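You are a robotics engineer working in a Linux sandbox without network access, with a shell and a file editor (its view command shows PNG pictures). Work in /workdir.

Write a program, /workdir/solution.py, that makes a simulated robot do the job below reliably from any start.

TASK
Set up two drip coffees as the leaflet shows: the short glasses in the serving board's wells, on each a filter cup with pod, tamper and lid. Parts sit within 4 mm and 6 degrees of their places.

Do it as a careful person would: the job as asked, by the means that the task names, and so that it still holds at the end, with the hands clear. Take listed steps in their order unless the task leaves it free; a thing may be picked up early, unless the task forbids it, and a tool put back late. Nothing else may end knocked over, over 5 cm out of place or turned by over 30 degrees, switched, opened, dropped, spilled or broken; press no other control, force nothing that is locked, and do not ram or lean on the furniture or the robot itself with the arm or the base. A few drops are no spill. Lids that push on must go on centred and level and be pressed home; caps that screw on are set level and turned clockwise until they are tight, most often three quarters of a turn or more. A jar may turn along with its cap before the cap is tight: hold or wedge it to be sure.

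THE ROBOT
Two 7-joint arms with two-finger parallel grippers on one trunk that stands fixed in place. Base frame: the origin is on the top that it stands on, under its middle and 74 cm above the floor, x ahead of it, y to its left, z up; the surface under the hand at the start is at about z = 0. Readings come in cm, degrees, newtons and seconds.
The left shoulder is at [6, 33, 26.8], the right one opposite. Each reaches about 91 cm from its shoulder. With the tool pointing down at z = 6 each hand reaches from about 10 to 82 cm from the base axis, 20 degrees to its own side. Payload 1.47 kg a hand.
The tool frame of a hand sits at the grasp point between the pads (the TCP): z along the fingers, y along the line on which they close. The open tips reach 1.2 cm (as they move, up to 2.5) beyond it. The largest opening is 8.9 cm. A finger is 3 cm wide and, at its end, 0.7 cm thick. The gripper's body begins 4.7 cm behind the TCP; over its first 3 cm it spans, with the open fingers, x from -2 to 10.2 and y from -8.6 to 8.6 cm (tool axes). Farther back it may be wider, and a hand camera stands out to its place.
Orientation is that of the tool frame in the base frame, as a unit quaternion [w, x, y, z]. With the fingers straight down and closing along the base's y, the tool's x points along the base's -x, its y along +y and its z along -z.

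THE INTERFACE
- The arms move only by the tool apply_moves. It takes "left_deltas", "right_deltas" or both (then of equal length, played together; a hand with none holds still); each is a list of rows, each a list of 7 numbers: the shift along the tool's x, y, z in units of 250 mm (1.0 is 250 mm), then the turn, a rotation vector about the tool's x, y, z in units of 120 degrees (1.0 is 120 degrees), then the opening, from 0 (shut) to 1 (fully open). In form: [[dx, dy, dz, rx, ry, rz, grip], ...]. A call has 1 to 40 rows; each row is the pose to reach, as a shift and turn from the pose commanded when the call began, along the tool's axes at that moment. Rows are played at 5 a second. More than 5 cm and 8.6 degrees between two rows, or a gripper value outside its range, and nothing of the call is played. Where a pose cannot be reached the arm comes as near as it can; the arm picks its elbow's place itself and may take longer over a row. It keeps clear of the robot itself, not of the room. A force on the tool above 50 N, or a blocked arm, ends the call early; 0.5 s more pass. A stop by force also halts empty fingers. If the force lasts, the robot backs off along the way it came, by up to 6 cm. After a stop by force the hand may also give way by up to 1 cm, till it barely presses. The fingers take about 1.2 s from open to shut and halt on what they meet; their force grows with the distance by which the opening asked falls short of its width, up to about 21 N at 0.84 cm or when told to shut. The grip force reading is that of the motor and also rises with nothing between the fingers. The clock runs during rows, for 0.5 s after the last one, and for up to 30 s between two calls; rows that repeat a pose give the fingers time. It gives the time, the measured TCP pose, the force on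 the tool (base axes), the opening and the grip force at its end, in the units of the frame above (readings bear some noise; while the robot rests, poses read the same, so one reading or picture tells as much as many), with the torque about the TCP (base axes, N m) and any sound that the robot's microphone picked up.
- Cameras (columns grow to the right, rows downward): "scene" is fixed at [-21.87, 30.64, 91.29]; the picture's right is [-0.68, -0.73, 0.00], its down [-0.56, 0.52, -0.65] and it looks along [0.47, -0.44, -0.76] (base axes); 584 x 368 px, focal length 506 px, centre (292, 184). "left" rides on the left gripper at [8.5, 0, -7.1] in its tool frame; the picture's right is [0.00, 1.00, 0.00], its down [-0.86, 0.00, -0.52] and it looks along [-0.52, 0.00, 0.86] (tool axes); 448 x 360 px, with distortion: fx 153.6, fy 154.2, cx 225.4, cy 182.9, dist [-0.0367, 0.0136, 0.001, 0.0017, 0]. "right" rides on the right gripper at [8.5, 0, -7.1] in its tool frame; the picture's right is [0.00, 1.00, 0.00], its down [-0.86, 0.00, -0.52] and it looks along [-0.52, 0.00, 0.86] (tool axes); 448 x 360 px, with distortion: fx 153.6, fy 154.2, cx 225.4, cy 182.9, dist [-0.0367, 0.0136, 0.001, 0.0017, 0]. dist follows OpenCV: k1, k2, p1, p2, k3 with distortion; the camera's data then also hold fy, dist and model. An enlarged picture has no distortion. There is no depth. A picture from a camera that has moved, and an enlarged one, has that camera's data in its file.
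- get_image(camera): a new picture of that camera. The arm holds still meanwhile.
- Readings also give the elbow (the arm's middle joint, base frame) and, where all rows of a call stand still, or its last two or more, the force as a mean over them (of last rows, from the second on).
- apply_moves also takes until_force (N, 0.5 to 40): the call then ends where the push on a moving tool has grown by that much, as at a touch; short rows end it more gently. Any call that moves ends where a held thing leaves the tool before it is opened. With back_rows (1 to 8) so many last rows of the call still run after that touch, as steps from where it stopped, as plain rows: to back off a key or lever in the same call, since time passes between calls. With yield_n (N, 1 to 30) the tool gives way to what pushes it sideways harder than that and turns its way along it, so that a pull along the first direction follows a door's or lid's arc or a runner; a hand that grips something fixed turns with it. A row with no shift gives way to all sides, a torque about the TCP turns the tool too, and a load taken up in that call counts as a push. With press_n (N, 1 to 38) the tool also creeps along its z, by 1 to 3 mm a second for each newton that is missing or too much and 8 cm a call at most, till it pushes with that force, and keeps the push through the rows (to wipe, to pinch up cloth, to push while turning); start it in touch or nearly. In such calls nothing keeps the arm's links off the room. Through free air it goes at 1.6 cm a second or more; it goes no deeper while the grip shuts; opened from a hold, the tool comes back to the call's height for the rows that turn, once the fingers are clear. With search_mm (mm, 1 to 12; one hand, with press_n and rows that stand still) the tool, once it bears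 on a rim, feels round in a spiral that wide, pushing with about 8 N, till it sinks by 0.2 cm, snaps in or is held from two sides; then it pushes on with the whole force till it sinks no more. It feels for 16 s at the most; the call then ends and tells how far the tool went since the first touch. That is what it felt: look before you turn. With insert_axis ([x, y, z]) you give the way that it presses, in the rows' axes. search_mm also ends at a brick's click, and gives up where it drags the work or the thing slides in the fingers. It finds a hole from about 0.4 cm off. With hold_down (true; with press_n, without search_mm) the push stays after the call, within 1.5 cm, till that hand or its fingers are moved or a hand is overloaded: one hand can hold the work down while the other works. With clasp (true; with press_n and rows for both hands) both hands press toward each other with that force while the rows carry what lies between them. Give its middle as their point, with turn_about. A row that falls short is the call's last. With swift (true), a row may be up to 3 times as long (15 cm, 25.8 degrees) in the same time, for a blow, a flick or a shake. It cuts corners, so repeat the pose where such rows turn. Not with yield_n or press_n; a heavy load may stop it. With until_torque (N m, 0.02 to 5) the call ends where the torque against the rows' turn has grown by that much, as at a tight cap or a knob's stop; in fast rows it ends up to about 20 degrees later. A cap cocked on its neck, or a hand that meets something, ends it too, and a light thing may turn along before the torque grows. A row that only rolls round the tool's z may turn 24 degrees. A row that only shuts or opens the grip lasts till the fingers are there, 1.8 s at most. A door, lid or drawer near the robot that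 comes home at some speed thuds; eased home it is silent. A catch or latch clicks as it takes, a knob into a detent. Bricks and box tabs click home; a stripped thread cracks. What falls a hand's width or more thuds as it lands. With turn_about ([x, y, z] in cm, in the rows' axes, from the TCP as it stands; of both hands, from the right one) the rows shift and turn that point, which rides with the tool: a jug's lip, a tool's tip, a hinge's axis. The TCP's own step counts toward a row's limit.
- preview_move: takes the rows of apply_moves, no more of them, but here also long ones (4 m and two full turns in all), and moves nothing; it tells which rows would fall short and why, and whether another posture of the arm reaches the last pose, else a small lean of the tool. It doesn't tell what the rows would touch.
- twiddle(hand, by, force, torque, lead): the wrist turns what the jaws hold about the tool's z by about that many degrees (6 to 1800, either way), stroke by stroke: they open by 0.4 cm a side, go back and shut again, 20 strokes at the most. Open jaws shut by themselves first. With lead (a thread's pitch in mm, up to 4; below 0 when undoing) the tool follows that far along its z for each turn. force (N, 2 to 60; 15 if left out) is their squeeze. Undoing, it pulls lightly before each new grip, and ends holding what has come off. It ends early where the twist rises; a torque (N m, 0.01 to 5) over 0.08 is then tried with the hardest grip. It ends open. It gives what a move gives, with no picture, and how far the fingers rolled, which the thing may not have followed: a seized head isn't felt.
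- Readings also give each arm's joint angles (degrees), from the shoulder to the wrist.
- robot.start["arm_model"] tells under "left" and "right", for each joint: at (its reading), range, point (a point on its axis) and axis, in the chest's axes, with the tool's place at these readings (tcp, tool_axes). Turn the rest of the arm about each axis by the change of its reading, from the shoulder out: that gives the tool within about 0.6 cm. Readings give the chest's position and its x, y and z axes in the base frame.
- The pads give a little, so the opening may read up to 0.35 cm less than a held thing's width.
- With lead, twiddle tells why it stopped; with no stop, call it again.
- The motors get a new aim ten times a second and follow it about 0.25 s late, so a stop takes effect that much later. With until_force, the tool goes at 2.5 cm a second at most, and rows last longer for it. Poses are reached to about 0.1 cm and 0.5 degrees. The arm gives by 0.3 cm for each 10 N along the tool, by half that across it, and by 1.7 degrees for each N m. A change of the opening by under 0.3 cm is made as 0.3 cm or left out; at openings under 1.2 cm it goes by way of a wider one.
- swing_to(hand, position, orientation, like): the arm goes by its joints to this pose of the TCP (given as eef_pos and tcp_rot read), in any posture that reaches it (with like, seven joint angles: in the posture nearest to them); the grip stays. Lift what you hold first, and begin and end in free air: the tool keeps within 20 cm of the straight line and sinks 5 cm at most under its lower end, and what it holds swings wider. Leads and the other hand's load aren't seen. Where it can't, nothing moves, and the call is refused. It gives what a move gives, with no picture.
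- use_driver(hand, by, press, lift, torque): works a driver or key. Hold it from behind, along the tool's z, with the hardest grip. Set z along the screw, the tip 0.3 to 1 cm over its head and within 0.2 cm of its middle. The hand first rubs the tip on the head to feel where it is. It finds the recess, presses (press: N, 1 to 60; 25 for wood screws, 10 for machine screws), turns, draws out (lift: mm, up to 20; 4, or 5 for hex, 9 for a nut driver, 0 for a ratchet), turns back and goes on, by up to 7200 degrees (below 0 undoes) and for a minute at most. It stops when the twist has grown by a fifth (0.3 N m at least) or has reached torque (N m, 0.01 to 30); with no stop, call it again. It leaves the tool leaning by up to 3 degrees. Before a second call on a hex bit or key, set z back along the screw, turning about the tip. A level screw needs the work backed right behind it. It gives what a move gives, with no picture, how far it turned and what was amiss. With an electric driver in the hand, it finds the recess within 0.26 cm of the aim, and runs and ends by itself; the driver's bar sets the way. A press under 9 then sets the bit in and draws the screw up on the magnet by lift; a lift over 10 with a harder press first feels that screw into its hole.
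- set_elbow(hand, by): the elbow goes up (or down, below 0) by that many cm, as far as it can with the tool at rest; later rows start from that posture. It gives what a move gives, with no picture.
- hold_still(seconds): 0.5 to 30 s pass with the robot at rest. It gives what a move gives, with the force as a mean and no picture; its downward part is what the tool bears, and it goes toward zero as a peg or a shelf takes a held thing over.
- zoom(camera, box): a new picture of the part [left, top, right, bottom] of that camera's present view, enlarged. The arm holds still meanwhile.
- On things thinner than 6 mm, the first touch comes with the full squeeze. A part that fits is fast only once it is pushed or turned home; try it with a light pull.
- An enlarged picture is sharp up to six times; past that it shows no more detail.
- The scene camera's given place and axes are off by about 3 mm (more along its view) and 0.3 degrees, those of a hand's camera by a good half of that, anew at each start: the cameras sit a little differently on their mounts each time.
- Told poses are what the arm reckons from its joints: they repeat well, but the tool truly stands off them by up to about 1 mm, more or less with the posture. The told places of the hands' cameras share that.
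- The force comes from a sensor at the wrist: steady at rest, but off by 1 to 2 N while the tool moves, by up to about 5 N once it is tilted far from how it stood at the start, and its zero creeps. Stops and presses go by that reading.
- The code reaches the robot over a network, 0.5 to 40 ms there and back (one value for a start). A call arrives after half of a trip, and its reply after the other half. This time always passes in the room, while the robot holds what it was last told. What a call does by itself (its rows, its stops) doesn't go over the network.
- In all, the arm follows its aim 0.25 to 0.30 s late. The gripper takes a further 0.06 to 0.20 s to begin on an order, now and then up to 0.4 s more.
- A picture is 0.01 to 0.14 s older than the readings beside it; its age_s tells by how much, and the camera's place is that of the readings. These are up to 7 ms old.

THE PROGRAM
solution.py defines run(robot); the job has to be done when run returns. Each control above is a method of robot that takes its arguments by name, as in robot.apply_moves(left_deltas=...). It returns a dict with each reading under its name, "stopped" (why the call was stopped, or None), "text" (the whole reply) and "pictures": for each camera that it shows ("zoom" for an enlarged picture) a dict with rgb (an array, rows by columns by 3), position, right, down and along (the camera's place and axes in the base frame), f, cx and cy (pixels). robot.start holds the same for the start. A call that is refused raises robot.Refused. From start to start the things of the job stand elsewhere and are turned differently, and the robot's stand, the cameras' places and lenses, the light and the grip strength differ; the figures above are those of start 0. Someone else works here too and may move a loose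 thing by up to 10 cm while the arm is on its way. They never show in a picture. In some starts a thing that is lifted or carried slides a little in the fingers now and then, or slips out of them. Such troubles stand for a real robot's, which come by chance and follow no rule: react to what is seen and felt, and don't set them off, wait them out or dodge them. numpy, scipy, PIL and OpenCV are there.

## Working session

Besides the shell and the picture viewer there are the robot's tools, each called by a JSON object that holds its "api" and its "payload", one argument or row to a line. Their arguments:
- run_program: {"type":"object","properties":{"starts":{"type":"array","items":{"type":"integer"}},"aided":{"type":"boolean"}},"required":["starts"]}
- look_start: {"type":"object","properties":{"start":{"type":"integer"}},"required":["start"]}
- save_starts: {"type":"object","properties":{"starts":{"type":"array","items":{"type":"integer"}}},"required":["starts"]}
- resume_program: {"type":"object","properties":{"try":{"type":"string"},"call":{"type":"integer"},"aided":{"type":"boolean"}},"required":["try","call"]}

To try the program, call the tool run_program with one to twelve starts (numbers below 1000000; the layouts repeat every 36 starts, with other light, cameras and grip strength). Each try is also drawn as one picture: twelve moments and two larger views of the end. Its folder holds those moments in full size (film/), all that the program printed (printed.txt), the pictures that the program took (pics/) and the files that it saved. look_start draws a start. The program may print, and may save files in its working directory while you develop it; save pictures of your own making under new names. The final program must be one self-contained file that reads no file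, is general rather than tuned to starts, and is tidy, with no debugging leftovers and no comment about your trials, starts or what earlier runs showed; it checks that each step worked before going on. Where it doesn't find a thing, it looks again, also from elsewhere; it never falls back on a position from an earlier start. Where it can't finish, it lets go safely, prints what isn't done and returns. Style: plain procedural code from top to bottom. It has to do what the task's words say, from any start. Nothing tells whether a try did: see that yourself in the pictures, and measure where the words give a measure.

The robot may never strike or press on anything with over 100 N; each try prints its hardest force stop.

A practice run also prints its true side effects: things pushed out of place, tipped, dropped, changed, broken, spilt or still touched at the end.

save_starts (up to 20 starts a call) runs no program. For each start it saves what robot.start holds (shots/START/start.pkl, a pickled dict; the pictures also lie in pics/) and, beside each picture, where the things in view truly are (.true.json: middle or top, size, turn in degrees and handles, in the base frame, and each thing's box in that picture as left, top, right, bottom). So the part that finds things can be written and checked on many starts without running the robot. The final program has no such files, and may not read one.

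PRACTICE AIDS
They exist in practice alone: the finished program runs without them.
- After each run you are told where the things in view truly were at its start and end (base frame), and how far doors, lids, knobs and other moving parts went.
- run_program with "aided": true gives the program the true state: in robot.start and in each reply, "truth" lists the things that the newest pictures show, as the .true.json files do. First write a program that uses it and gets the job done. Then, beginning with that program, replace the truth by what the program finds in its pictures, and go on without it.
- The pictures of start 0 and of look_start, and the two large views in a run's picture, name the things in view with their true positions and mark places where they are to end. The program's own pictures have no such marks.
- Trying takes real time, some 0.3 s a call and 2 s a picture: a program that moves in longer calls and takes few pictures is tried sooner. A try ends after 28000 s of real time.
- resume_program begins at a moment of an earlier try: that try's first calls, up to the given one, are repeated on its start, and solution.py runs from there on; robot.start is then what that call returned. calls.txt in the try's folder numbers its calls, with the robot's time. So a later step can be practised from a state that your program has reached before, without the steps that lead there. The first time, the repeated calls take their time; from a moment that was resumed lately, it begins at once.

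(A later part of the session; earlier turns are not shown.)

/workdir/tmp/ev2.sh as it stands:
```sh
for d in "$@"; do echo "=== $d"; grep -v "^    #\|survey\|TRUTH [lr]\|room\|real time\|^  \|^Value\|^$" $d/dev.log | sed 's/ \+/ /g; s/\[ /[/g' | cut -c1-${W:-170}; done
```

```bash
cd /workdir && W=150 bash tmp/ev2.sh runs/028_start67 | tail -80
```

```text
[95.3] PLACED glass rel [0. 0. 0.] abs [-0.03 0.01] lean 0.50
[95.3] choose cup 0.03 right [26.94 15. 0. ] 0 [66. 17. 0. 113. -0. 50. -1.]
[100.1] see cup pick pic 35 moved [0.04 0.09 0.16] lean 0.70 match 0.80 err [0.18, -0.08, 0.16]t0
[106.2] see cup check_grip pic 36 moved [0.14 -0.01 0.2 ] lean 0.72 match 0.62 err [0.12, -0.04, 0.18]t0
[106.2] grip [0.04 0.13 5.11] tilt 0.00
[108.5] see glass set_in pic 37 moved [-0.04 0.05 0.16] lean 0.19 match 0.75 err [0.1, -0.09, 0.16]t0
[111.8] see cup check_grip pic 38 moved [0.02 -0.04 0.01] lean 0.79 match 0.60 err [0.06, -0.15, 0.18]t0
[111.8] grip [0.03 0.17 5.1 ] tilt 0.00
[117.0] lowered, short by 0.01 off [0.04 0.01]
[120.8] see cup look_into_stack pic 39 moved [0.01 0.08 0.04] lean 0.33 match 0.87 err [0.1, -0.12, 0.2]t0
[120.8] PLACED cup rel [0. 0. 0.] abs [0.04 0.11] lean 0.33
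[120.8] choose cup 3.80 left [64.43 43.63 0. ] 0 [-10. 29. 0. 94. -0. 56. -3.]
[129.1] see cup pick pic 41 moved [-0. 0.05 0.24] lean 0.66 match 0.85 err [0.27, 0.31, 0.24]t0
[135.2] LOST [64.46 43.63 12.65] False
[135.2] TRUTH scene [('cup', [65.5, 44.0, 2.9], 0)]
[142.4] choose cup 3.58 left [65.69 44.32 0. ] 0 [-11. 32. 0. 90. -0. 58. -3.]
[147.4] see cup pick pic 47 moved [0.01 0.06 0.27] lean 0.63 match 0.80 err [0.26, 0.37, 0.27]t0
[153.5] see cup check_grip pic 48 moved [-0.09 0.31 0.17] lean 0.57 match 0.62 err [0.26, 0.35, 0.24]t0
[153.5] grip [-0.05 -0.32 5.14] tilt 0.00
[155.2] SWINGFAIL left [-4. 30. 0. 90. 0. 60. -30.] [8. 26. -0. 91. -0. 63. -67.] [6.03 2.97]
[156.3] LOST [66.09 36.27 14.64] False
[156.3] TRUTH scene [('cup', [65.3, 36.5, 2.9], 0), ('pod', [57.2, 31.3, 0.8], 0)]
[162.7] choose cup 3.58 left [65.41 36.59 0. ] 0 [-3. 30. 0. 94. -0. 57. -3.]
[168.4] see cup pick pic 54 moved [0.08 0.1 0.24] lean 0.55 match 0.84 err [0.3, 0.25, 0.24]t0
[174.2] see cup check_grip pic 55 moved [-0.07 0.36 0.2 ] lean 0.47 match 0.61 err [0.3, 0.27, 0.25]t0
[174.2] grip [-0.07 -0.36 5.11] tilt 0.00
[176.7] see glass set_in pic 56 moved [0.17 -0.49 0.26] lean 0.07 match 0.77 err [0.3, -0.27, 0.26]t0
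[179.2] see cup check_grip pic 57 moved [-0.02 0.1 -0.05] lean 0.27 match 0.58 err [0.37, -0.2, 0.21]t1
[179.2] grip [-0.17 -0.36 5.16] tilt 0.00
[184.0] lowered, short by 0.01 off [0.05 -0.04]
[187.7] see cup look_into_stack pic 58 moved [0.04 -0. 0.08] lean 0.68 match 0.70 err [0.31, -0.28, 0.35]t0
[187.7] PLACED cup rel [0. 0. 0.] abs [0.03 0.01] lean 0.68
[187.7] choose pod 0.16 left [42.34 38.25 0. ] 0 [-8. -5. 0. 149. -0. 36. -1.]
[193.2] see pod pick pic 60 moved [0.36 0.08 0.33] lean 0.20 match 0.72 err [0.27, 0.38, 0.33]t0
[199.1] see pod check_grip pic 61 moved [-0.08 0.31 0.25] lean 0.61 match 0.73 err [0.27, 0.32, 0.3]t0
[199.1] grip [-0.04 -0.32 2.58] tilt 0.00
[201.5] see cup set_in pic 62 moved [0.3 0.23 0.27] lean 0.29 match 0.73 err [0.44, -0.01, 0.27]t0
[204.8] see pod check_grip pic 63 moved [-0.01 0.03 -0.01] lean 0.39 match 0.65 err [0.45, 0.02, 0.2]t0
[204.8] grip [-0.07 -0.33 2.6 ] tilt 0.00
[208.7] lowered, short by -0.04 off [-0.04 -0. ]
[213.6] see pod look_into_stack pic 64 moved [0.02 0.09 0.11] lean 0.37 match 0.90 err [0.43, 0.04, 0.39]t0
[213.6] PLACED pod rel [0. 0.03 0. ] abs [0.04 0.14] lean 0.37
[213.6] choose pod 2.87 left [56.89 31.42 0. ] 0 [2. 18. 0. 118. -0. 44. 2.]
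[217.4] see pod pick pic 66 moved [0.3 -0.1 0.32] lean 0.05 match 0.70 err [0.3, 0.33, 0.32]t0
[222.7] see pod check_grip pic 67 moved [-0.07 0.31 0.16] lean 0.28 match 0.72 err [0.22, 0.24, 0.25]t0
[222.7] grip [-0.07 -0.31 2.67] tilt 0.00
[225.8] see cup set_in pic 68 moved [0.2 -0.42 0.34] lean 0.59 match 0.63 err [0.34, -0.23, 0.34]t0
[228.4] see pod check_grip pic 69 moved [0.07 0. -0.01] lean 0.32 match 0.62 err [0.36, -0.19, 0.18]t0
[228.4] grip [-0.06 -0.38 2.68] tilt 0.00
[232.3] lowered, short by -0.07 off [0.01 0.01]
[236.0] see pod look_into_stack pic 70 moved [-0.12 0.05 0.09] lean 1.22 match 0.90 err [0.3, -0.16, 0.43]t0
[236.0] PLACED pod rel [-0.13 0.05 0. ] abs [-0.1 0.05] lean 1.22
[236.0] choose tamper 3.62 right [28.42 -5.37 0. ] -12 [51. -3. 4. 142. -10. 50. 145.]
[247.9] see tamper pick pic 72 moved [-0.03 -0. 0.2 ] lean 0.99 match 0.72 err [-0.12, 0.0, 0.15]t0
[259.2] DROP tamper 97.54 [29.08 0.18 17.72]
[266.3] LOST [28.12 -5.2 10.27] False
[266.3] TRUTH scene [('tamper', [27.4, -5.1, 1.5], 180)]
[274.8] NOROUTE left [-38. -45. -1. 129. -0. 96. 1.] [100. -72. 0. 150. 0. 90. 0.] [8.69 2.44]
[281.6] choose tamper 4.23 right [25.83 -5.7 0. ] -12 [55. -6. 4. 145. -9. 51. 147.]
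[294.4] NOROUTE left [-39. -45. -1. 129. -0. 96. 1.] [100. -72. 0. 150. 0. 90. 0.] [8.6 2.36]
[300.1] choose tamper 3.33 right [25.76 -5.62 0. ] 12 [54. -4. 1. 142. -1. 53. -4.]
[309.1] NOROUTE left [-39. -45. -1. 128. -0. 96. 1.] [100. -72. 0. 150. 0. 90. 0.] [8.68 2.49]
[315.5] choose tamper 4.26 right [25.7 -5.64 0. ] 12 [55. -6. 4. 145. -9. 51. -32.]
[324.4] NOROUTE left [-39. -44. -1. 128. -1. 96. 0.] [100. -72. 0. 150. 0. 90. 0.] [8.48 2.3 ]
[330.7] choose tamper 7.08 right [25.82 -5.63 0. ] -12 [54. -4. -2. 143. 4. 53. -168.]
[344.6] NOROUTE left [-39. -45. -1. 129. -0. 96. 1.] [100. -72. 0. 150. 0. 90. 0.] [8.61 2.37]
[351.1] choose tamper 7.34 right [25.75 -5.67 0. ] 12 [54. -5. -3. 144. 7. 52. 24.]
[361.6] NOROUTE left [-39. -44. -1. 128. -0. 96. 1.] [100. -72. 0. 150. 0. 90. 0.] [8.65 2.5 ]
[368.2] choose tamper 7.36 right [25.76 -5.6 0. ] 12 [54. -4. 1. 142. -3. 53. -10.]
[377.9] NOROUTE left [-38. -45. -1. 128. -0. 96. 1.] [100. -72. 0. 150. 0. 90. 0.] [8.61 2.38]
[384.3] choose tamper 7.49 right [25.77 -5.66 0. ] 12 [54. -4. -0. 142. 0. 54. 1.]
[394.2] NOROUTE left [-38. -45. -1. 129. -1. 96. 1.] [100. -72. 0. 150. 0. 90. 0.] [8.62 2.38]
[401.5] choose tamper 7.51 right [25.82 -5.67 0. ] 12 [54. -4. 2. 143. -5. 53. -15.]
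[411.5] NOROUTE left [-38. -45. -1. 129. -1. 96. 1.] [100. -72. 0. 150. 0. 90. 0.] [8.71 2.45]
[418.0] choose tamper 7.69 right [25.77 -5.69 0. ] 12 [55. -5. 3. 144. -6. 52. -21.]
[426.9] NOROUTE left [-38. -45. -1. 129. -1. 96. 1.] [100. -72. 0. 150. 0. 90. 0.] [8.58 2.35]
[433.9] choose tamper 7.87 right [25.74 -5.62 0. ] 12 [55. -5. 3. 144. -8. 52. -27.]
[443.8] NOROUTE left [-38. -44. -1. 128. -1. 96. 1.] [100. -72. 0. 150. 0. 90. 0.] [8.57 2.35]
[450.3] choose tamper 8.02 right [25.81 -5.7 0. ] 12 [54. -4. -1. 142. 2. 53. 7.]
[461.6] END [('tamper', [27.4, -5.1, 1.5], 180)]
```

```bash
cd /workdir && cat dev/p1_base.py dev/p2_arm.py
```

```text
"""Sets up two drip coffees: glasses in the board's wells, then filter cups, pods, tampers and lids.

The hand cameras first map the room and find the parts by their circular edges. Each part is then looked at again,
taken, measured in the fingers, lowered into its seat by feel, and checked by eye before the next one is fetched.

Lengths are in cm, angles in degrees, and places in the base frame unless said otherwise.
"""
import cv2
import numpy as np
from scipy.sparse.csgraph import dijkstra
from scipy.spatial.distance import cdist
from scipy.spatial.transform import Rotation

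HANDS = ("left", "right")
STEPS = ("glass", "cup", "pod", "tamper", "lid")
UP = np.array([0.0, 0.0, 1.0])

# Heights count from a part's underside.
#   gape, squeeze, width: the opening on the way to the part, the one asked to hold it, and the one then read
#   release: the opening with which it is let go in a stack
#   pinch, bite: the height at which it is held, and how far the finger tips reach beyond that
#   floor: the lowest that a finger tip may come
#   seat: the height of its underside over the table in the finished coffee
#   entry, into: how far above its seat it meets the rim that it goes into, and whose rim that is
#   tilt: the most that the fingers may lean while they set it in
PARTS = {
    "glass": dict(radius=3.0, height=7.8, gape=8.4, squeeze=0.0, width=5.9, release=7.7,
                  pinch=7.0, bite=1.8, floor=3.0, seat=1.2, entry=1.2, into="well", tilt=50),
    "cup": dict(radius=4.2, height=5.8, gape=8.4, squeeze=0.0, width=5.85, release=7.65,
                pinch=5.0, bite=1.8, floor=2.0, seat=8.4, entry=0.6, into="glass", tilt=50),
    "pod": dict(radius=2.35, height=1.6, gape=6.8, squeeze=4.1, width=4.45, release=6.25,
                pinch=1.4, bite=0.9, floor=0.25, seat=9.2, entry=5.0, into="cup", tilt=15),
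    "tamper": dict(radius=2.4, height=2.9, gape=4.0, squeeze=0.0, width=1.36, release=1.8,
                   pinch=2.4, bite=0.7, floor=0.6, seat=10.8, entry=3.4, into="cup", tilt=15),
    "lid": dict(radius=3.1, height=3.0, gape=4.2, squeeze=0.0, width=1.56, release=3.35,
                pinch=2.4, bite=0.7, floor=1.35, seat=13.5, entry=0.7, into="cup", tilt=50),
}
# For a part that has tipped over: the lean at which it rests, the least match by which it is known, and how it is held
# in a grip from which it cannot be stood up.
TIPPED = {
    "glass": dict(lean=86, match=0.25, pinch=4.4, width=5.65, gape=7.3),
    "cup": dict(lean=104, match=0.3, pinch=4.4, width=5.8, gape=7.3),
    "pod": dict(lean=90, match=0.38, pinch=0.8, width=4.45, gape=6.8),
    "tamper": dict(lean=123, match=0.38, pinch=0.2, width=4.7, gape=6.8),
    "lid": dict(lean=138, match=0.38, pinch=0.8, width=6.1, gape=8.2),
}
TALL = ("glass", "cup")
SOFT_POD_WIDTH = 4.62
BOARD_HALF = np.array([12.5, 5.8])
BOARD_TOP = 2.4
WELL_OFFSET = 6.2
LEAFLET_HALF_WIDTH, LEAFLET_RUN, LEAFLET_DEPTH, LEAFLET_TOP = 21.0, 13.45, 19.3, 26.5
FULL_OPENING = 8.87

READINGS = {}  # the robot's latest readings
ARMS = {}  # for each hand: its kinematics, its camera, the opening asked and what it holds
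WORLD = {}  # what has been seen: table, wall, leaflet, board, loose parts and the two stacks


def unit(v):
    return v / np.linalg.norm(v, axis=-1, keepdims=True)


def heading(yaw):
    """The level unit vector(s) at this angle from the base's x."""
    a = np.radians(yaw)
    return np.stack([np.cos(a), np.sin(a), 0 * a], -1)


def bearing(v):
    return np.degrees(np.arctan2(v[..., 1], v[..., 0]))


def wrap(angle):
    return (angle + 180) % 360 - 180


def apart(a, b):
    """The distance between places as seen from above."""
    return np.linalg.norm((a - b)[..., :2], axis=-1)


def lean_of(axis):
    """The angle between an axis and the vertical."""
    return np.degrees(np.arccos(np.clip(axis @ UP, -1, 1)))


def tool_axes(yaw, tilt=0.0):
    """Fingers down, the camera looking toward yaw, and the fingers swung that way by tilt."""
    angles = np.stack(np.broadcast_arrays(yaw, 180.0 - np.asarray(tilt)), -1)
    return Rotation.from_euler("ZY", angles, degrees=True).as_matrix()


def leaning(lean, toward):
    """The unit vector(s) that lean by this angle from the vertical, toward a bearing."""
    lean = np.radians(lean)[..., None]
    return np.sin(lean) * heading(toward) + np.cos(lean) * UP


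def tip_reach(opening):
    """How far the finger tips stand beyond the TCP: their links swing as they close."""
    return np.sqrt(5.5**2 - (3.55 - (FULL_OPENING - opening) / 2) ** 2) - 3.0


def note(reply):
    READINGS.update(reply)
    return reply


def tool_pose(hand):
    w, x, y, z = READINGS[hand + "_tcp_rot"]
    return np.array(READINGS[hand + "_eef_pos"]), Rotation.from_quat([x, y, z, w]).as_matrix()


def posture(hand):
    return np.array(READINGS[hand + "_joint angles"])


# ---------------------------------------------------------------- the arms and the room around them


def chain(*balls, step=4.0):
    """Balls (x, y, z, radius) strung along a polyline."""
    balls = np.array(balls, float)
    runs = [np.linspace(a, b, int(np.ceil(np.linalg.norm(a[:3] - b[:3]) / step)), endpoint=False)
            for a, b in zip(balls, balls[1:])]
    return np.vstack(runs + [balls[-1]])


# The left arm's links from its shoulder, with all joints at zero; the right arm is its mirror image.
LINKS = [
    chain((0, 0, -21, 5), (0, 0, -12, 5)),
    chain((0, 0, -8, 5), (0, 1, 0, 5.2)),
    chain((0, -7, 0, 5), (0, -7, 11, 5), (0, 0, 11, 5), (0, 0, 19, 4.6)),
    chain((0, 0, 23, 4.6), (5.25, -2, 29.3, 4.8)),
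    chain((5.25, 7.5, 29.3, 4.8), (-2.5, 7.5, 37.5, 4.8), (-2.5, 0, 38, 4.6), (-2.5, 0, 44, 4.4)),
    chain((-2.5, 0, 47, 4.4), (-2.5, 6, 58, 3.6), (-2.5, 5.5, 63.5, 4.2)),
    chain((-2.5, 0, 63.5, 4.6), (-10.1, 0, 63, 4.6), (-10.1, 0, 71, 4.4)),
]
MAST = np.vstack([chain((0, 0, 2, 5.5), (0, 0, 6, 5.3)), chain((4, 0, 10.5, 3.4), (-8, 0, 10.5, 3.4), step=2),
                  chain((-2, 0, 14, 2.5), (-16, 0, 72, 2.5)), [(-13, 0, 75, 7)]])


def load_arms(start):
    """Takes each arm's joint axes from the robot's own model and sets them to the zero posture."""
    chest = np.array(start["chest position"])
    for hand in HANDS:
        model = start["arm_model"][hand]
        arm = ARMS[hand] = dict(point=np.array(model["point"]) + chest, axis=unit(np.array(model["axis"])),
                                tcp=np.array(model["tcp"]) + chest, axes=np.array(model["tool_axes"]).T,
                                limits=np.array(model["range"]).T, lens=start["pictures"][hand], rest=posture(hand),
                                opening=FULL_OPENING, load=None, out=False, shunned=[])
        tcp, axes, points, directions, _ = forward(hand, -np.array(model["at"]))
        arm.update(tcp=tcp[0], axes=axes[0], point=points[0], axis=directions[0])
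        mirror = [1, 1 if hand == "left" else -1, 1, 1]
        arm["links"] = [link * mirror + [*arm["point"][0], 0] for link in LINKS]


def forward(hand, q):
    """For postures q: the TCP, the tool's axes, the joints' points and axes, and the links' frames."""
    arm, q = ARMS[hand], np.radians(np.atleast_2d(q))
    turn, shift = np.tile(np.eye(3), (len(q), 1, 1)), np.zeros((len(q), 3))
    points, directions, frames = [], [], []
    for point, axis, angle in zip(arm["point"], arm["axis"], q.T[..., None, None]):
        frames.append((turn, shift))
        points.append(turn @ point + shift)
        directions.append(turn @ axis)
        k = np.cross(np.eye(3), axis)
        turn = turn @ (np.eye(3) + np.sin(angle) * k + (1 - np.cos(angle)) * (k @ k))
        shift = points[-1] - turn @ point
    return turn @ arm["tcp"] + shift, turn @ arm["axes"], np.stack(points, 1), np.stack(directions, 1), frames


def solve(hand, q, tcp, axes, rounds=25):
    """The postures nearest to q that give these tool poses, and whether each one does."""
    low, high = ARMS[hand]["limits"] + [[3, 3, 3, 18, 3, 45, 3], [-3, -3, -3, -3, -3, -3, -3]]
    q = np.atleast_2d(q)
    for _ in range(rounds):
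        now, now_axes, points, directions, _ = forward(hand, q)
        twist = Rotation.from_matrix(axes @ now_axes.transpose(0, 2, 1)).as_rotvec()
        miss = np.hstack([tcp - now, 20 * twist])
        if np.abs(miss).max() < 0.01:
            break
        jac = np.concatenate([np.cross(directions, now[:, None] - points), 20 * directions], 2)
        damped = jac.transpose(0, 2, 1) @ jac + 0.5 * np.eye(6)
        step = np.degrees(jac @ np.linalg.solve(damped, miss[..., None]))[..., 0]
        q = np.clip(q + step * 25 / np.maximum(25, np.abs(step).max(1, keepdims=True)), low, high)
    return q, np.linalg.norm(miss, axis=1) < 0.06


def plain_posture(hand, tcp, axes):
    """A first guess for these tool poses: the elbow up and the whole arm in one upright plane."""
    arm = ARMS[hand]
    sense = arm["axis"][0, 2]
    azimuth = bearing(np.atleast_2d(tcp) - arm["point"][0])
    roll = wrap(bearing(np.atleast_2d(axes[..., 1])) + 90 - azimuth)
    q = np.tile([0.0, -10, 0, 130, 0, 55, 0], (len(roll), 1))
    q[:, 0], q[:, 6] = sense * azimuth, np.clip(-sense * roll, -170, 170)
    return q


def hand_balls(opening, load=None):
    """The gripper, its camera and what it holds, as balls in the tool frame."""
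    y, tip = opening / 2, tip_reach(opening)
    balls = [chain((0, 0, -14, 4.8), (0, 0, -10, 4.6)), chain((0, -2.5, -8, 3.3), (0, 2.5, -8, 3.3), step=2.5),
             chain((5, 0, -11.5, 1.5), (7.5, 0, -9.5, 1.8), step=2), [(8.9, 0, -7.8, 3.0)]]
    for side in (-1, 1):
        balls.append(chain((0, side * 5, -8, 2.2), (0, side * (y + 2.2), tip - 5.6, 2.1), step=2))
        balls.append(chain((0, side * (y + 0.9), tip - 3.4, 1.3), (0, side * (y + 0.6), tip - 1.4, 0.9), step=1))
        balls += [chain((x, side * (y + 0.35), tip - 3, 0.55), (x, side * (y + 0.35), tip - 0.5, 0.55), step=1.3)
                  for x in (-1.05, 1.05)]
    if load:
        part = PARTS[load["kind"]]
        rim = circle(load["base"], load["axis"], part["radius"] - 0.5, 0.5, 10)[0]
        balls.append(np.hstack([rim, np.full((len(rim), 1), 0.5)]))
        balls.append([(*(load["base"] + load["axis"] * part["height"] / 2), min(2.8, part["height"] / 2))])
    return np.vstack(balls)


def circle(base, axis, radius, height, count):
    """Points on a ring round the axis (or each of the axes), and the ring's direction at them."""
    u = unit(np.cross(axis, [0.6, 0.8, 1e-6]))[..., None, :]
    v = np.cross(axis[..., None, :], u)
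    a = np.linspace(0, 2 * np.pi, count, endpoint=False)[:, None]
    centre = (base + axis * height)[..., None, :]
    return centre + radius * (u * np.cos(a) + v * np.sin(a)), v * np.cos(a) - u * np.sin(a)


def arm_balls(hand, q, opening, load=None):
    """For postures q: each link's balls and then the hand's, as (centres, radii)."""
    tcp, axes, _, _, frames = forward(hand, q)
    shapes = ARMS[hand]["links"] + [hand_balls(opening, load)]
    return [(shape[:, :3] @ turn.transpose(0, 2, 1) + shift[:, None], shape[:, 3])
            for shape, (turn, shift) in zip(shapes, frames + [(axes, tcp)])]


def joined(balls):
    return np.concatenate([c for c, _ in balls], 1), np.concatenate([r for _, r in balls])


def outside(*gaps):
    """The distance from a solid, given the distances from its faces."""
    gaps = np.stack(np.broadcast_arrays(*gaps))
    return np.linalg.norm(np.maximum(gaps, 0), axis=0) + np.minimum(gaps.max(0), 0)


def in_frame(thing, points):
    """Points along, across and above a thing that stands on the table."""
    d = points - thing["at"]
    return d @ heading(thing["yaw"]), d @ heading(thing["yaw"] + 90), d[..., 2]


def wells():
    board = WORLD["board"]
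    return [board["at"] + side * WELL_OFFSET * heading(board["yaw"]) for side in (-1, 1)]


def bulk(part):
    """An upright cylinder round a loose part: its middle, its radius and the height of its top."""
    radius, half = PARTS[part["kind"]]["radius"], part["axis"] * PARTS[part["kind"]]["height"] / 2
    middle = part["at"] + half
    return middle, np.hypot(radius, apart(half, 0)), middle[2] + abs(half[2]) + radius * apart(part["axis"], 0)


def tallest():
    return max([bulk(part)[2] for part in WORLD["loose"]], default=0.0)


def room_gap(points, skip=None):
    """The distance of points from the wall and from all that stands on the table, but for the part or stack to skip.

    With none to skip the arm is only passing, and the tallest loose part counts everywhere, since it may be moved.
    """
    gaps = [points[..., 2] - tallest() if skip is None else np.full(points.shape[:-1], 50.0)]
    if WORLD["wall"]:
        gaps.append(-in_frame(WORLD["wall"], points)[0] - 1.5)
    if WORLD["leaflet"]:
        back, side, z = in_frame(WORLD["leaflet"], points)
        face = (z * LEAFLET_RUN - back * LEAFLET_TOP) / np.hypot(LEAFLET_RUN, LEAFLET_TOP)
        above = np.maximum(face, z - LEAFLET_TOP)
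        gaps.append(outside(above, back - LEAFLET_DEPTH, np.abs(side) - LEAFLET_HALF_WIDTH) - 0.8)
    pillars = [bulk(part) for part in WORLD["loose"] if part is not skip]
    if WORLD["board"]:
        x, y, z = in_frame(WORLD["board"], points)
        if skip is None or "kind" in skip:
            gaps.append(outside(np.abs(x) - BOARD_HALF[0], np.abs(y) - BOARD_HALF[1], z - BOARD_TOP))
        for well, stack in zip(wells(), WORLD["stacks"]):
            if stack is not skip:
                pillars += [(well, PARTS[k]["radius"], PARTS[k]["seat"] + PARTS[k]["height"]) for k in stack["parts"]]
    for at, radius, top in pillars:
        gaps.append(outside(apart(points, at) - radius, points[..., 2] - top))
    return np.min(gaps, 0)


def clearance(hand, q, opening, load=None, skip=None, swinging=True):
    """For postures q, the least gap to the room, the mast, the other arm and the arm's own foot.

    Swings by the joints need more room from the robot itself than straight moves do.
    """
    balls = arm_balls(hand, q, opening, load)
    centres, radii = joined(balls[2:])
    above_table = np.where(radii > 1.4, centres[..., 2] - 0.5, 50)
    gap = (np.minimum(room_gap(centres, skip), above_table) - radii).min(1)
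    other = HANDS[hand == "left"]
    other_centres, other_radii = joined(arm_balls(other, ARMS[other]["rest"], FULL_OPENING))
    fixed = np.vstack([MAST, np.column_stack([other_centres[0], other_radii])])
    others = (cdist(centres.reshape(-1, 3), fixed[:, :3]) - fixed[:, 3]).min(1).reshape(centres.shape[:2]) - radii
    (foot, foot_radii), (wrist, wrist_radii) = joined(balls[:3]), joined(balls[5:])
    own = np.linalg.norm(wrist[:, :, None] - foot[:, None], axis=-1) - wrist_radii[:, None] - foot_radii
    return np.minimum(gap, np.minimum(others.min(1), own.min((1, 2)) - 0.6) - (2.1 if swinging else 0.4))
```

```bash
cd /workdir && cat dev/p3_move.py dev/p5_survey.py
```

```text
# ---------------------------------------------------------------- moving


def rate(hand, path, axes, opening, load=None, skip=None):
    """Rates candidate paths of the TCP: the postures at their first points, and a cost (inf if out of the question)."""
    q, ok = solve(hand, plain_posture(hand, path[0], axes), path[0], axes, 35)
    first, cost, gap = q.copy(), np.zeros(len(q)), np.full(len(q), 50.0)
    for k, tcp in enumerate(path):
        live = np.flatnonzero(ok)
        if not len(live):
            break
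        q[live], ok[live] = solve(hand, q[live], tcp[live], axes[live])
        gap[live] = np.minimum(gap[live], clearance(hand, q[live], opening, load, skip, k == 0))
        twist, elbow, roll = np.abs(q[:, 2]) + np.abs(q[:, 4]), q[:, 3], np.abs(q[:, 6])
        strain = np.maximum(45 - elbow, 0) / 12 + np.maximum(elbow - 172, 0) / 3 + np.maximum(roll - 150, 0) / 8
        cost = np.maximum(cost, strain + twist / 30 + roll / 150)
    return first, np.where(ok & (gap > 0.3), cost + 2 * np.maximum(2.5 - gap, 0) ** 2, np.inf)


def move(robot, hand, tcp=None, axes=None, opening=None, step=2.5, feel=None):
    """Goes straight to a pose, or with feel until a push of that many newtons; returns why it stopped early, if so."""
    now, now_axes = tool_pose(hand)
    if opening is not None:
        ARMS[hand]["opening"] = opening
    shift = np.zeros(3) if tcp is None else (tcp - now) @ now_axes
    turn = np.zeros(3) if axes is None else Rotation.from_matrix(now_axes.T @ axes).as_rotvec(degrees=True)
    count = int(np.clip(np.ceil(max(np.linalg.norm(shift) / step, np.linalg.norm(turn) / 6)), 1, 40))
    load = ARMS[hand]["load"]
    grip = (PARTS[load["kind"]]["squeeze"] if load else ARMS[hand]["opening"]) / FULL_OPENING
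    whole = np.hstack([shift / 25, turn / 120])
    rows = [[*(whole * k / count).tolist(), float(grip)] for k in range(1, count + 1)]
    guard = {"until_force": feel} if feel else {}
    return note(robot.apply_moves(**{hand + "_deltas": rows}, **guard))["stopped"]


def rise(robot, hand, height):
    move(robot, hand, tool_pose(hand)[0] * [1, 1, 0] + UP * height, step=1.5)


def swing(robot, hand, goal):
    """Goes to a posture by the joints, in stages short enough to stay on that line; False if refused or cut short."""
    start = posture(hand)
    if np.abs(goal - start).max() < 0.5:
        return True
    for q in np.linspace(start, goal, int(np.abs(goal - start)[:4].max() / 65) + 2)[1:]:
        (tcp,), (axes,) = forward(hand, q)[:2]
        x, y, z, w = Rotation.from_matrix(axes).as_quat().tolist()
        try:
            reply = robot.swing_to(hand=hand, position=tcp.tolist(), orientation=[w, x, y, z], like=q.tolist())
        except robot.Refused:
            return False
        if note(reply)["stopped"]:
            return False
    return True


def waypoints(hand, q):
    """Postures like q with the TCP higher, nearer to or farther from the arm's foot, or a little way round it."""
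    (tcp,), axes = forward(hand, q)[:2]
    foot = ARMS[hand]["point"][0] * [1, 1, 0]
    radius, azimuth = apart(tcp, foot), bearing(tcp - foot)
    goals = [foot + heading(azimuth) * r + UP * z for r in (radius, radius - 7, 30, 44, 58)
             for z in (tcp[2] + 3, tcp[2] + 9, 28, 36, 45) if z > tcp[2]]
    goals += [tcp + heading(azimuth + side) * 10 + UP * z for side in (-90, 90) for z in (0.5, 6)]
    found, ok = solve(hand, np.tile(q, (len(goals), 1)), np.array(goals), axes)
    return found[ok]


def route(hand, goal, margin):
    """The shortest chain of postures to the goal that keeps this margin, or as much of it as its ends allow."""
    arm, start = ARMS[hand], posture(hand)
    ends = forward(hand, [start, goal])[0]
    end_gaps = clearance(hand, [start, goal], arm["opening"], arm["load"])

    def clear(q):
        needed = np.minimum((end_gaps - 0.15 + 0.05 * cdist(forward(hand, q)[0], ends)).min(1), margin)
        return clearance(hand, q, arm["opening"], arm["load"]) >= needed

    def blocked(a, b):
        q = np.linspace(a, b, int(np.abs(b - a).max() / 2.5) + 4)
        return not (clear(q[2::5]).all() and clear(q).all())

    if not blocked(start, goal):
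        return [goal]
    stops = np.vstack([waypoints(hand, q) for q in (start, (start + goal) / 2, goal)])
    stops = np.vstack([start, goal, stops[clear(stops) & ~shunned(hand, stops, 4)]])
    length, passed = cdist(stops[:, :6], stops[:, :6]) + 25, set()
    for _ in range(500):
        following = dijkstra(length, indices=1, return_predecessors=True)[1]
        at, way = 0, []
        while at != 1:
            if following[at] < 0:
                return None
            if (at, following[at]) not in passed and blocked(stops[at], stops[following[at]]):
                length[at, following[at]] = length[following[at], at] = np.inf
                break
            passed.add((at, following[at]))
            at = following[at]
            way.append(stops[at])
        else:
            return way
    return None


def shunned(hand, q, within):
    """Which of these postures are like one that has failed before."""
    return (cdist(q, np.reshape(ARMS[hand]["shunned"], (-1, 7)), "chebyshev") < within).any(1)


def travel(robot, hand, goal):
    """Takes the hand to a posture, after the other arm has gone to rest; False if it does not get there."""
    arm, other = ARMS[hand], HANDS[hand == "left"]
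    if ARMS[other]["out"]:
        park(robot, other)
    arm["out"] = True
    for _ in range(3):
        way = route(hand, goal, 2.0) or route(hand, goal, 0.6)
        failed = next((q for q in way or [] if not swing(robot, hand, q)), None if way else goal)
        if failed is None:
            return True
        dbg('NOROUTE' if not way else 'SWINGFAIL', hand, posture(hand).round(), goal.round(), clearance(hand, [posture(hand), goal], arm["opening"], arm["load"]))
        if arm["load"] and not gripping(robot, hand):
            break
        arm["shunned"].append(failed)
        if failed is goal:
            break
    return False


def gripping(robot, hand):
    """Whether the fingers press on something about as wide as the part that they are to hold."""
    load = ARMS[hand]["load"]
    if load and READINGS[hand + "_finger_force"] < 1.5:  # a part that only slides lets the force sink for a moment
        note(robot.hold_still(seconds=0.5))
    fits = load and abs(READINGS[hand + "_opening"] - load["width"]) < 0.6
    return bool(fits and READINGS[hand + "_finger_force"] >= 1.5)


def high_poses(hand, radii, height, tilt):
    """Poses all round the arm's foot with the camera outward: TCPs, axes, postures and costs."""
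    azimuth, radius = (a.ravel() for a in np.meshgrid(np.arange(-100.0, 101, 10), radii))
    tcp = ARMS[hand]["point"][0] * [1, 1, 0] + heading(azimuth) * radius[:, None] + UP * height
    axes = tool_axes(azimuth + 180, tilt)
    return tcp, axes, *rate(hand, [tcp], axes, FULL_OPENING)


def park(robot, hand):
    """Sends the arm to wait high, drawn in and on its own side, as far as the wall allows."""
    tcp, _, q, cost = high_poses(hand, (24.0, 30.0, 36.0, 44.0), 38, 0)
    cost += np.linalg.norm(tcp[:, :2] - [24, 50 if hand == "left" else -50], axis=1) / 8
    for _ in range(4):
        best = np.argmin(cost + 5 * shunned(hand, q, 15))
        if np.isinf(cost[best]) or travel(robot, hand, q[best]):
            break
    ARMS[hand].update(rest=posture(hand), out=False)


# ---------------------------------------------------------------- finding the things


def look_around(robot):
    """Raises both hands and turns their cameras round to map the room; False if the leaflet does not show."""
    pictures = []
    for height, rolls in ((34, (40, -70)), (42, (-150, -20, 90))):
        for hand in HANDS:
            rise(robot, hand, max(height, tool_pose(hand)[0][2]))
            pictures.append(take(robot, hand))
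            q = posture(hand)
            for roll in np.sign(robot.start[hand + "_joint angles"][6]) * np.array(rolls):
                swing(robot, hand, np.array([*q[:6], roll]))
                pictures.append(take(robot, hand))
            ARMS[hand]["rest"] = posture(hand)
        map_room(pictures)
        if WORLD["leaflet"]:
            WORLD["board"] = board_in(pictures)
            dbg('room', WORLD['leaflet'], WORLD['wall'], WORLD['board'])
            for hand in HANDS:
                park(robot, hand)
            return True
    return False


def board_in(pictures):
    return fit_outline(pictures, "brown", board_outline, table_poses(np.arange(0.0, 180, 10)))


def forget(part):
    WORLD["loose"] = [p for p in WORLD["loose"] if p is not part]


def record(found):
    """Enters sightings in the list of loose parts; of two kinds seen in one place the better match stays."""
    for part in found:
        clash = [p for p in WORLD["loose"]
                 if apart(p["at"], part["at"]) < PARTS[p["kind"]]["radius"] + PARTS[part["kind"]]["radius"] - 1]
        rivals = [p for p in clash if p["kind"] != part["kind"] and p["score"] >= part["score"]]
        if on_table([part["at"]], -2)[0] and not rivals:
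            for p in clash:
                forget(p)
                if p["axis"] is UP and apart(p["at"], part["at"]) < 1.5:
                    part["score"] = max(part["score"], p["score"])
            WORLD["loose"].append(part)


def loose(kind):
    """The loose parts of a kind, the surest first."""
    return sorted((p for p in WORLD["loose"] if p["kind"] == kind), key=lambda p: -p["score"])


def lacking(kind):
    """The stacks that are still without their part of this kind."""
    return [stack for stack in WORLD["stacks"] if kind not in stack["parts"]]


def table_spots():
    """Spots all over the table, as far as the arms reach and the leaflet leaves room."""
    spots = TABLE_GRID[24:115:4, 40:161:4].reshape(-1, 3)
    reach = np.min([apart(spots, ARMS[hand]["point"][0]) for hand in HANDS], 0)
    back, side, _ = in_frame(WORLD["leaflet"], spots)
    return spots[on_table(spots, 2) & (reach < 92) & ((back < -1) | (np.abs(side) > LEAFLET_HALF_WIDTH + 1))]


def views_of(spots, used):
    """As few high poses as will show these spots, away from those used before: (hand, posture, TCP, spots shown)."""
    views = []
    for hand in HANDS:
        for tcp, axes, q, cost in zip(*high_poses(hand, (18.0, 28.0, 38.0, 48.0, 58.0, 64.0), 33, -12)):
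            if np.isfinite(cost) and all(apart(tcp, before) > 9 for before in used):
                camera = camera_at(hand, tcp, axes)
                u, v, seen = project(camera, spots)
                steep = lean_of(unit(camera["position"] - spots)) < 42
                central = (np.abs(u - camera["cx"]) < 150) & (v > 22) & (v < 185)
                views.append((hand, q, tcp, cost, seen & steep & central))
    todo, chosen = np.ones(len(spots), bool), []
    while views:
        *view, _, shown = max(views, key=lambda view: (view[4] & todo).sum() / (1 + 0.1 * view[3]))
        if not (shown & todo).any():
            break
        chosen.append((*view, spots[shown & todo]))
        todo &= ~shown
    return chosen


def find_board(robot):
    """Looks down on the table, first round the board's last place, until the board shows; False if it never does."""
    before, spots = WORLD["board"], table_spots()
    for area in [spots[apart(spots, before["at"]) < 6], spots] if before else [spots]:
        for hand, q, _, _ in views_of(area, []):
            board = travel(robot, hand, q) and board_in([take(robot, hand)])
            dbg('BOARD', board)
            if board:
                if before and abs(wrap(board["yaw"] - before["yaw"])) > 90:
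                    board["yaw"] += 180
                WORLD["board"] = board
                return True
    return False


def missing(kinds, least_score=0.0):
    return [kind for kind in kinds if sum(p["score"] > least_score for p in loose(kind)) < len(lacking(kind))]


def survey(robot, spots, used, kinds):
    """Looks down on these spots until the parts of these kinds have been seen well; returns the pictures."""
    pictures = []
    for hand, q, tcp, shown in views_of(spots, used) if missing(kinds, DOUBTFUL) else []:
        if not missing(kinds, DOUBTFUL):
            break
        used.append(tcp)
        if not travel(robot, hand, q):
            continue
        u, v, _ = project(camera_at(hand, *tool_pose(hand)), shown)
        for left in (45, 150, 255):
            for top in (0, 85):
                if ((np.abs(u - left - 75) < 62) & (np.abs(v - top - 60) < 50)).any():
                    pictures.append(take(robot, hand, [left, top, left + 150, top + 120]))
                    record(sightings(pictures[-1]))
    dbg('survey', [(p['kind'], p['at'][:2].round(1).tolist(), round(p['score'], 2)) for p in WORLD['loose']])
    return pictures


def look_closer(robot, spot):
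    """Close pictures of a spot from up to three sides, by the hand that gets round it best."""
    axes = tool_axes(*(a.ravel() for a in np.meshgrid(np.arange(0.0, 360, 15), (0, 20, -40, 45))))
    tcp, pictures = spot - 22 * axes[:, :, 2], []
    hand, q, cost = max(((hand, *rate(hand, [tcp], axes, FULL_OPENING)) for hand in HANDS),
                        key=lambda poses: np.isfinite(poses[2]).sum())
    eyes = tcp + axes @ CAMERA_AT
    cost += apart(eyes, spot) / 10
    while len(pictures) < 3 and np.isfinite(cost.min()):
        best = cost.argmin()
        if travel(robot, hand, q[best]):
            pictures.append(take_of(robot, hand, spot, 24))
        cost[apart(eyes, eyes[best]) < 12] = np.inf
    return pictures


def find_fallen(robot, pictures, kind):
    """Takes a closer look at the oddest spots in these pictures, until one turns out to be a part of this kind."""
    doubtful = [part for part in loose(kind) if part["score"] <= DOUBTFUL]
    WORLD["loose"] = [part for other in STEPS for part in loose(other)[:len(lacking(other))]
                      if other != kind or part["score"] > DOUBTFUL]
    spots = TABLE_GRID.reshape(-1, 3) + UP * 2
    odd = oddness([strangeness(picture) for picture in pictures], spots) / (1 + apart(spots, WORLD["lost"]) / 50)
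    for _ in range(4):
        spot = spots[odd.argmax()]
        dbg('ODD', spot, float(odd.max()))
        odd[apart(spots, spot) < 7] = 0
        close = [strangeness(picture) for picture in look_closer(robot, spot)]
        found = close and fallen(close, kind, spot)
        if found:
            break
    WORLD["loose"] += [found] if found else doubtful


def search(robot, kinds):
    """Looks for missing parts: round where one was lost, then all over the table, and last for one that lies fallen."""
    spots, used, known = table_spots(), [], list(WORLD["loose"])
    near = spots if WORLD["lost"] is None else spots[apart(spots, WORLD["lost"]) < 15]
    pictures = [picture for area in (near, near, spots) for picture in survey(robot, area, used, kinds)]
    if WORLD["lost"] is not None and pictures and missing(kinds, DOUBTFUL):
        for part in known:
            forget(part)
        SPY.keep(pictures, kinds[0])
        find_fallen(robot, pictures, kinds[0])
```

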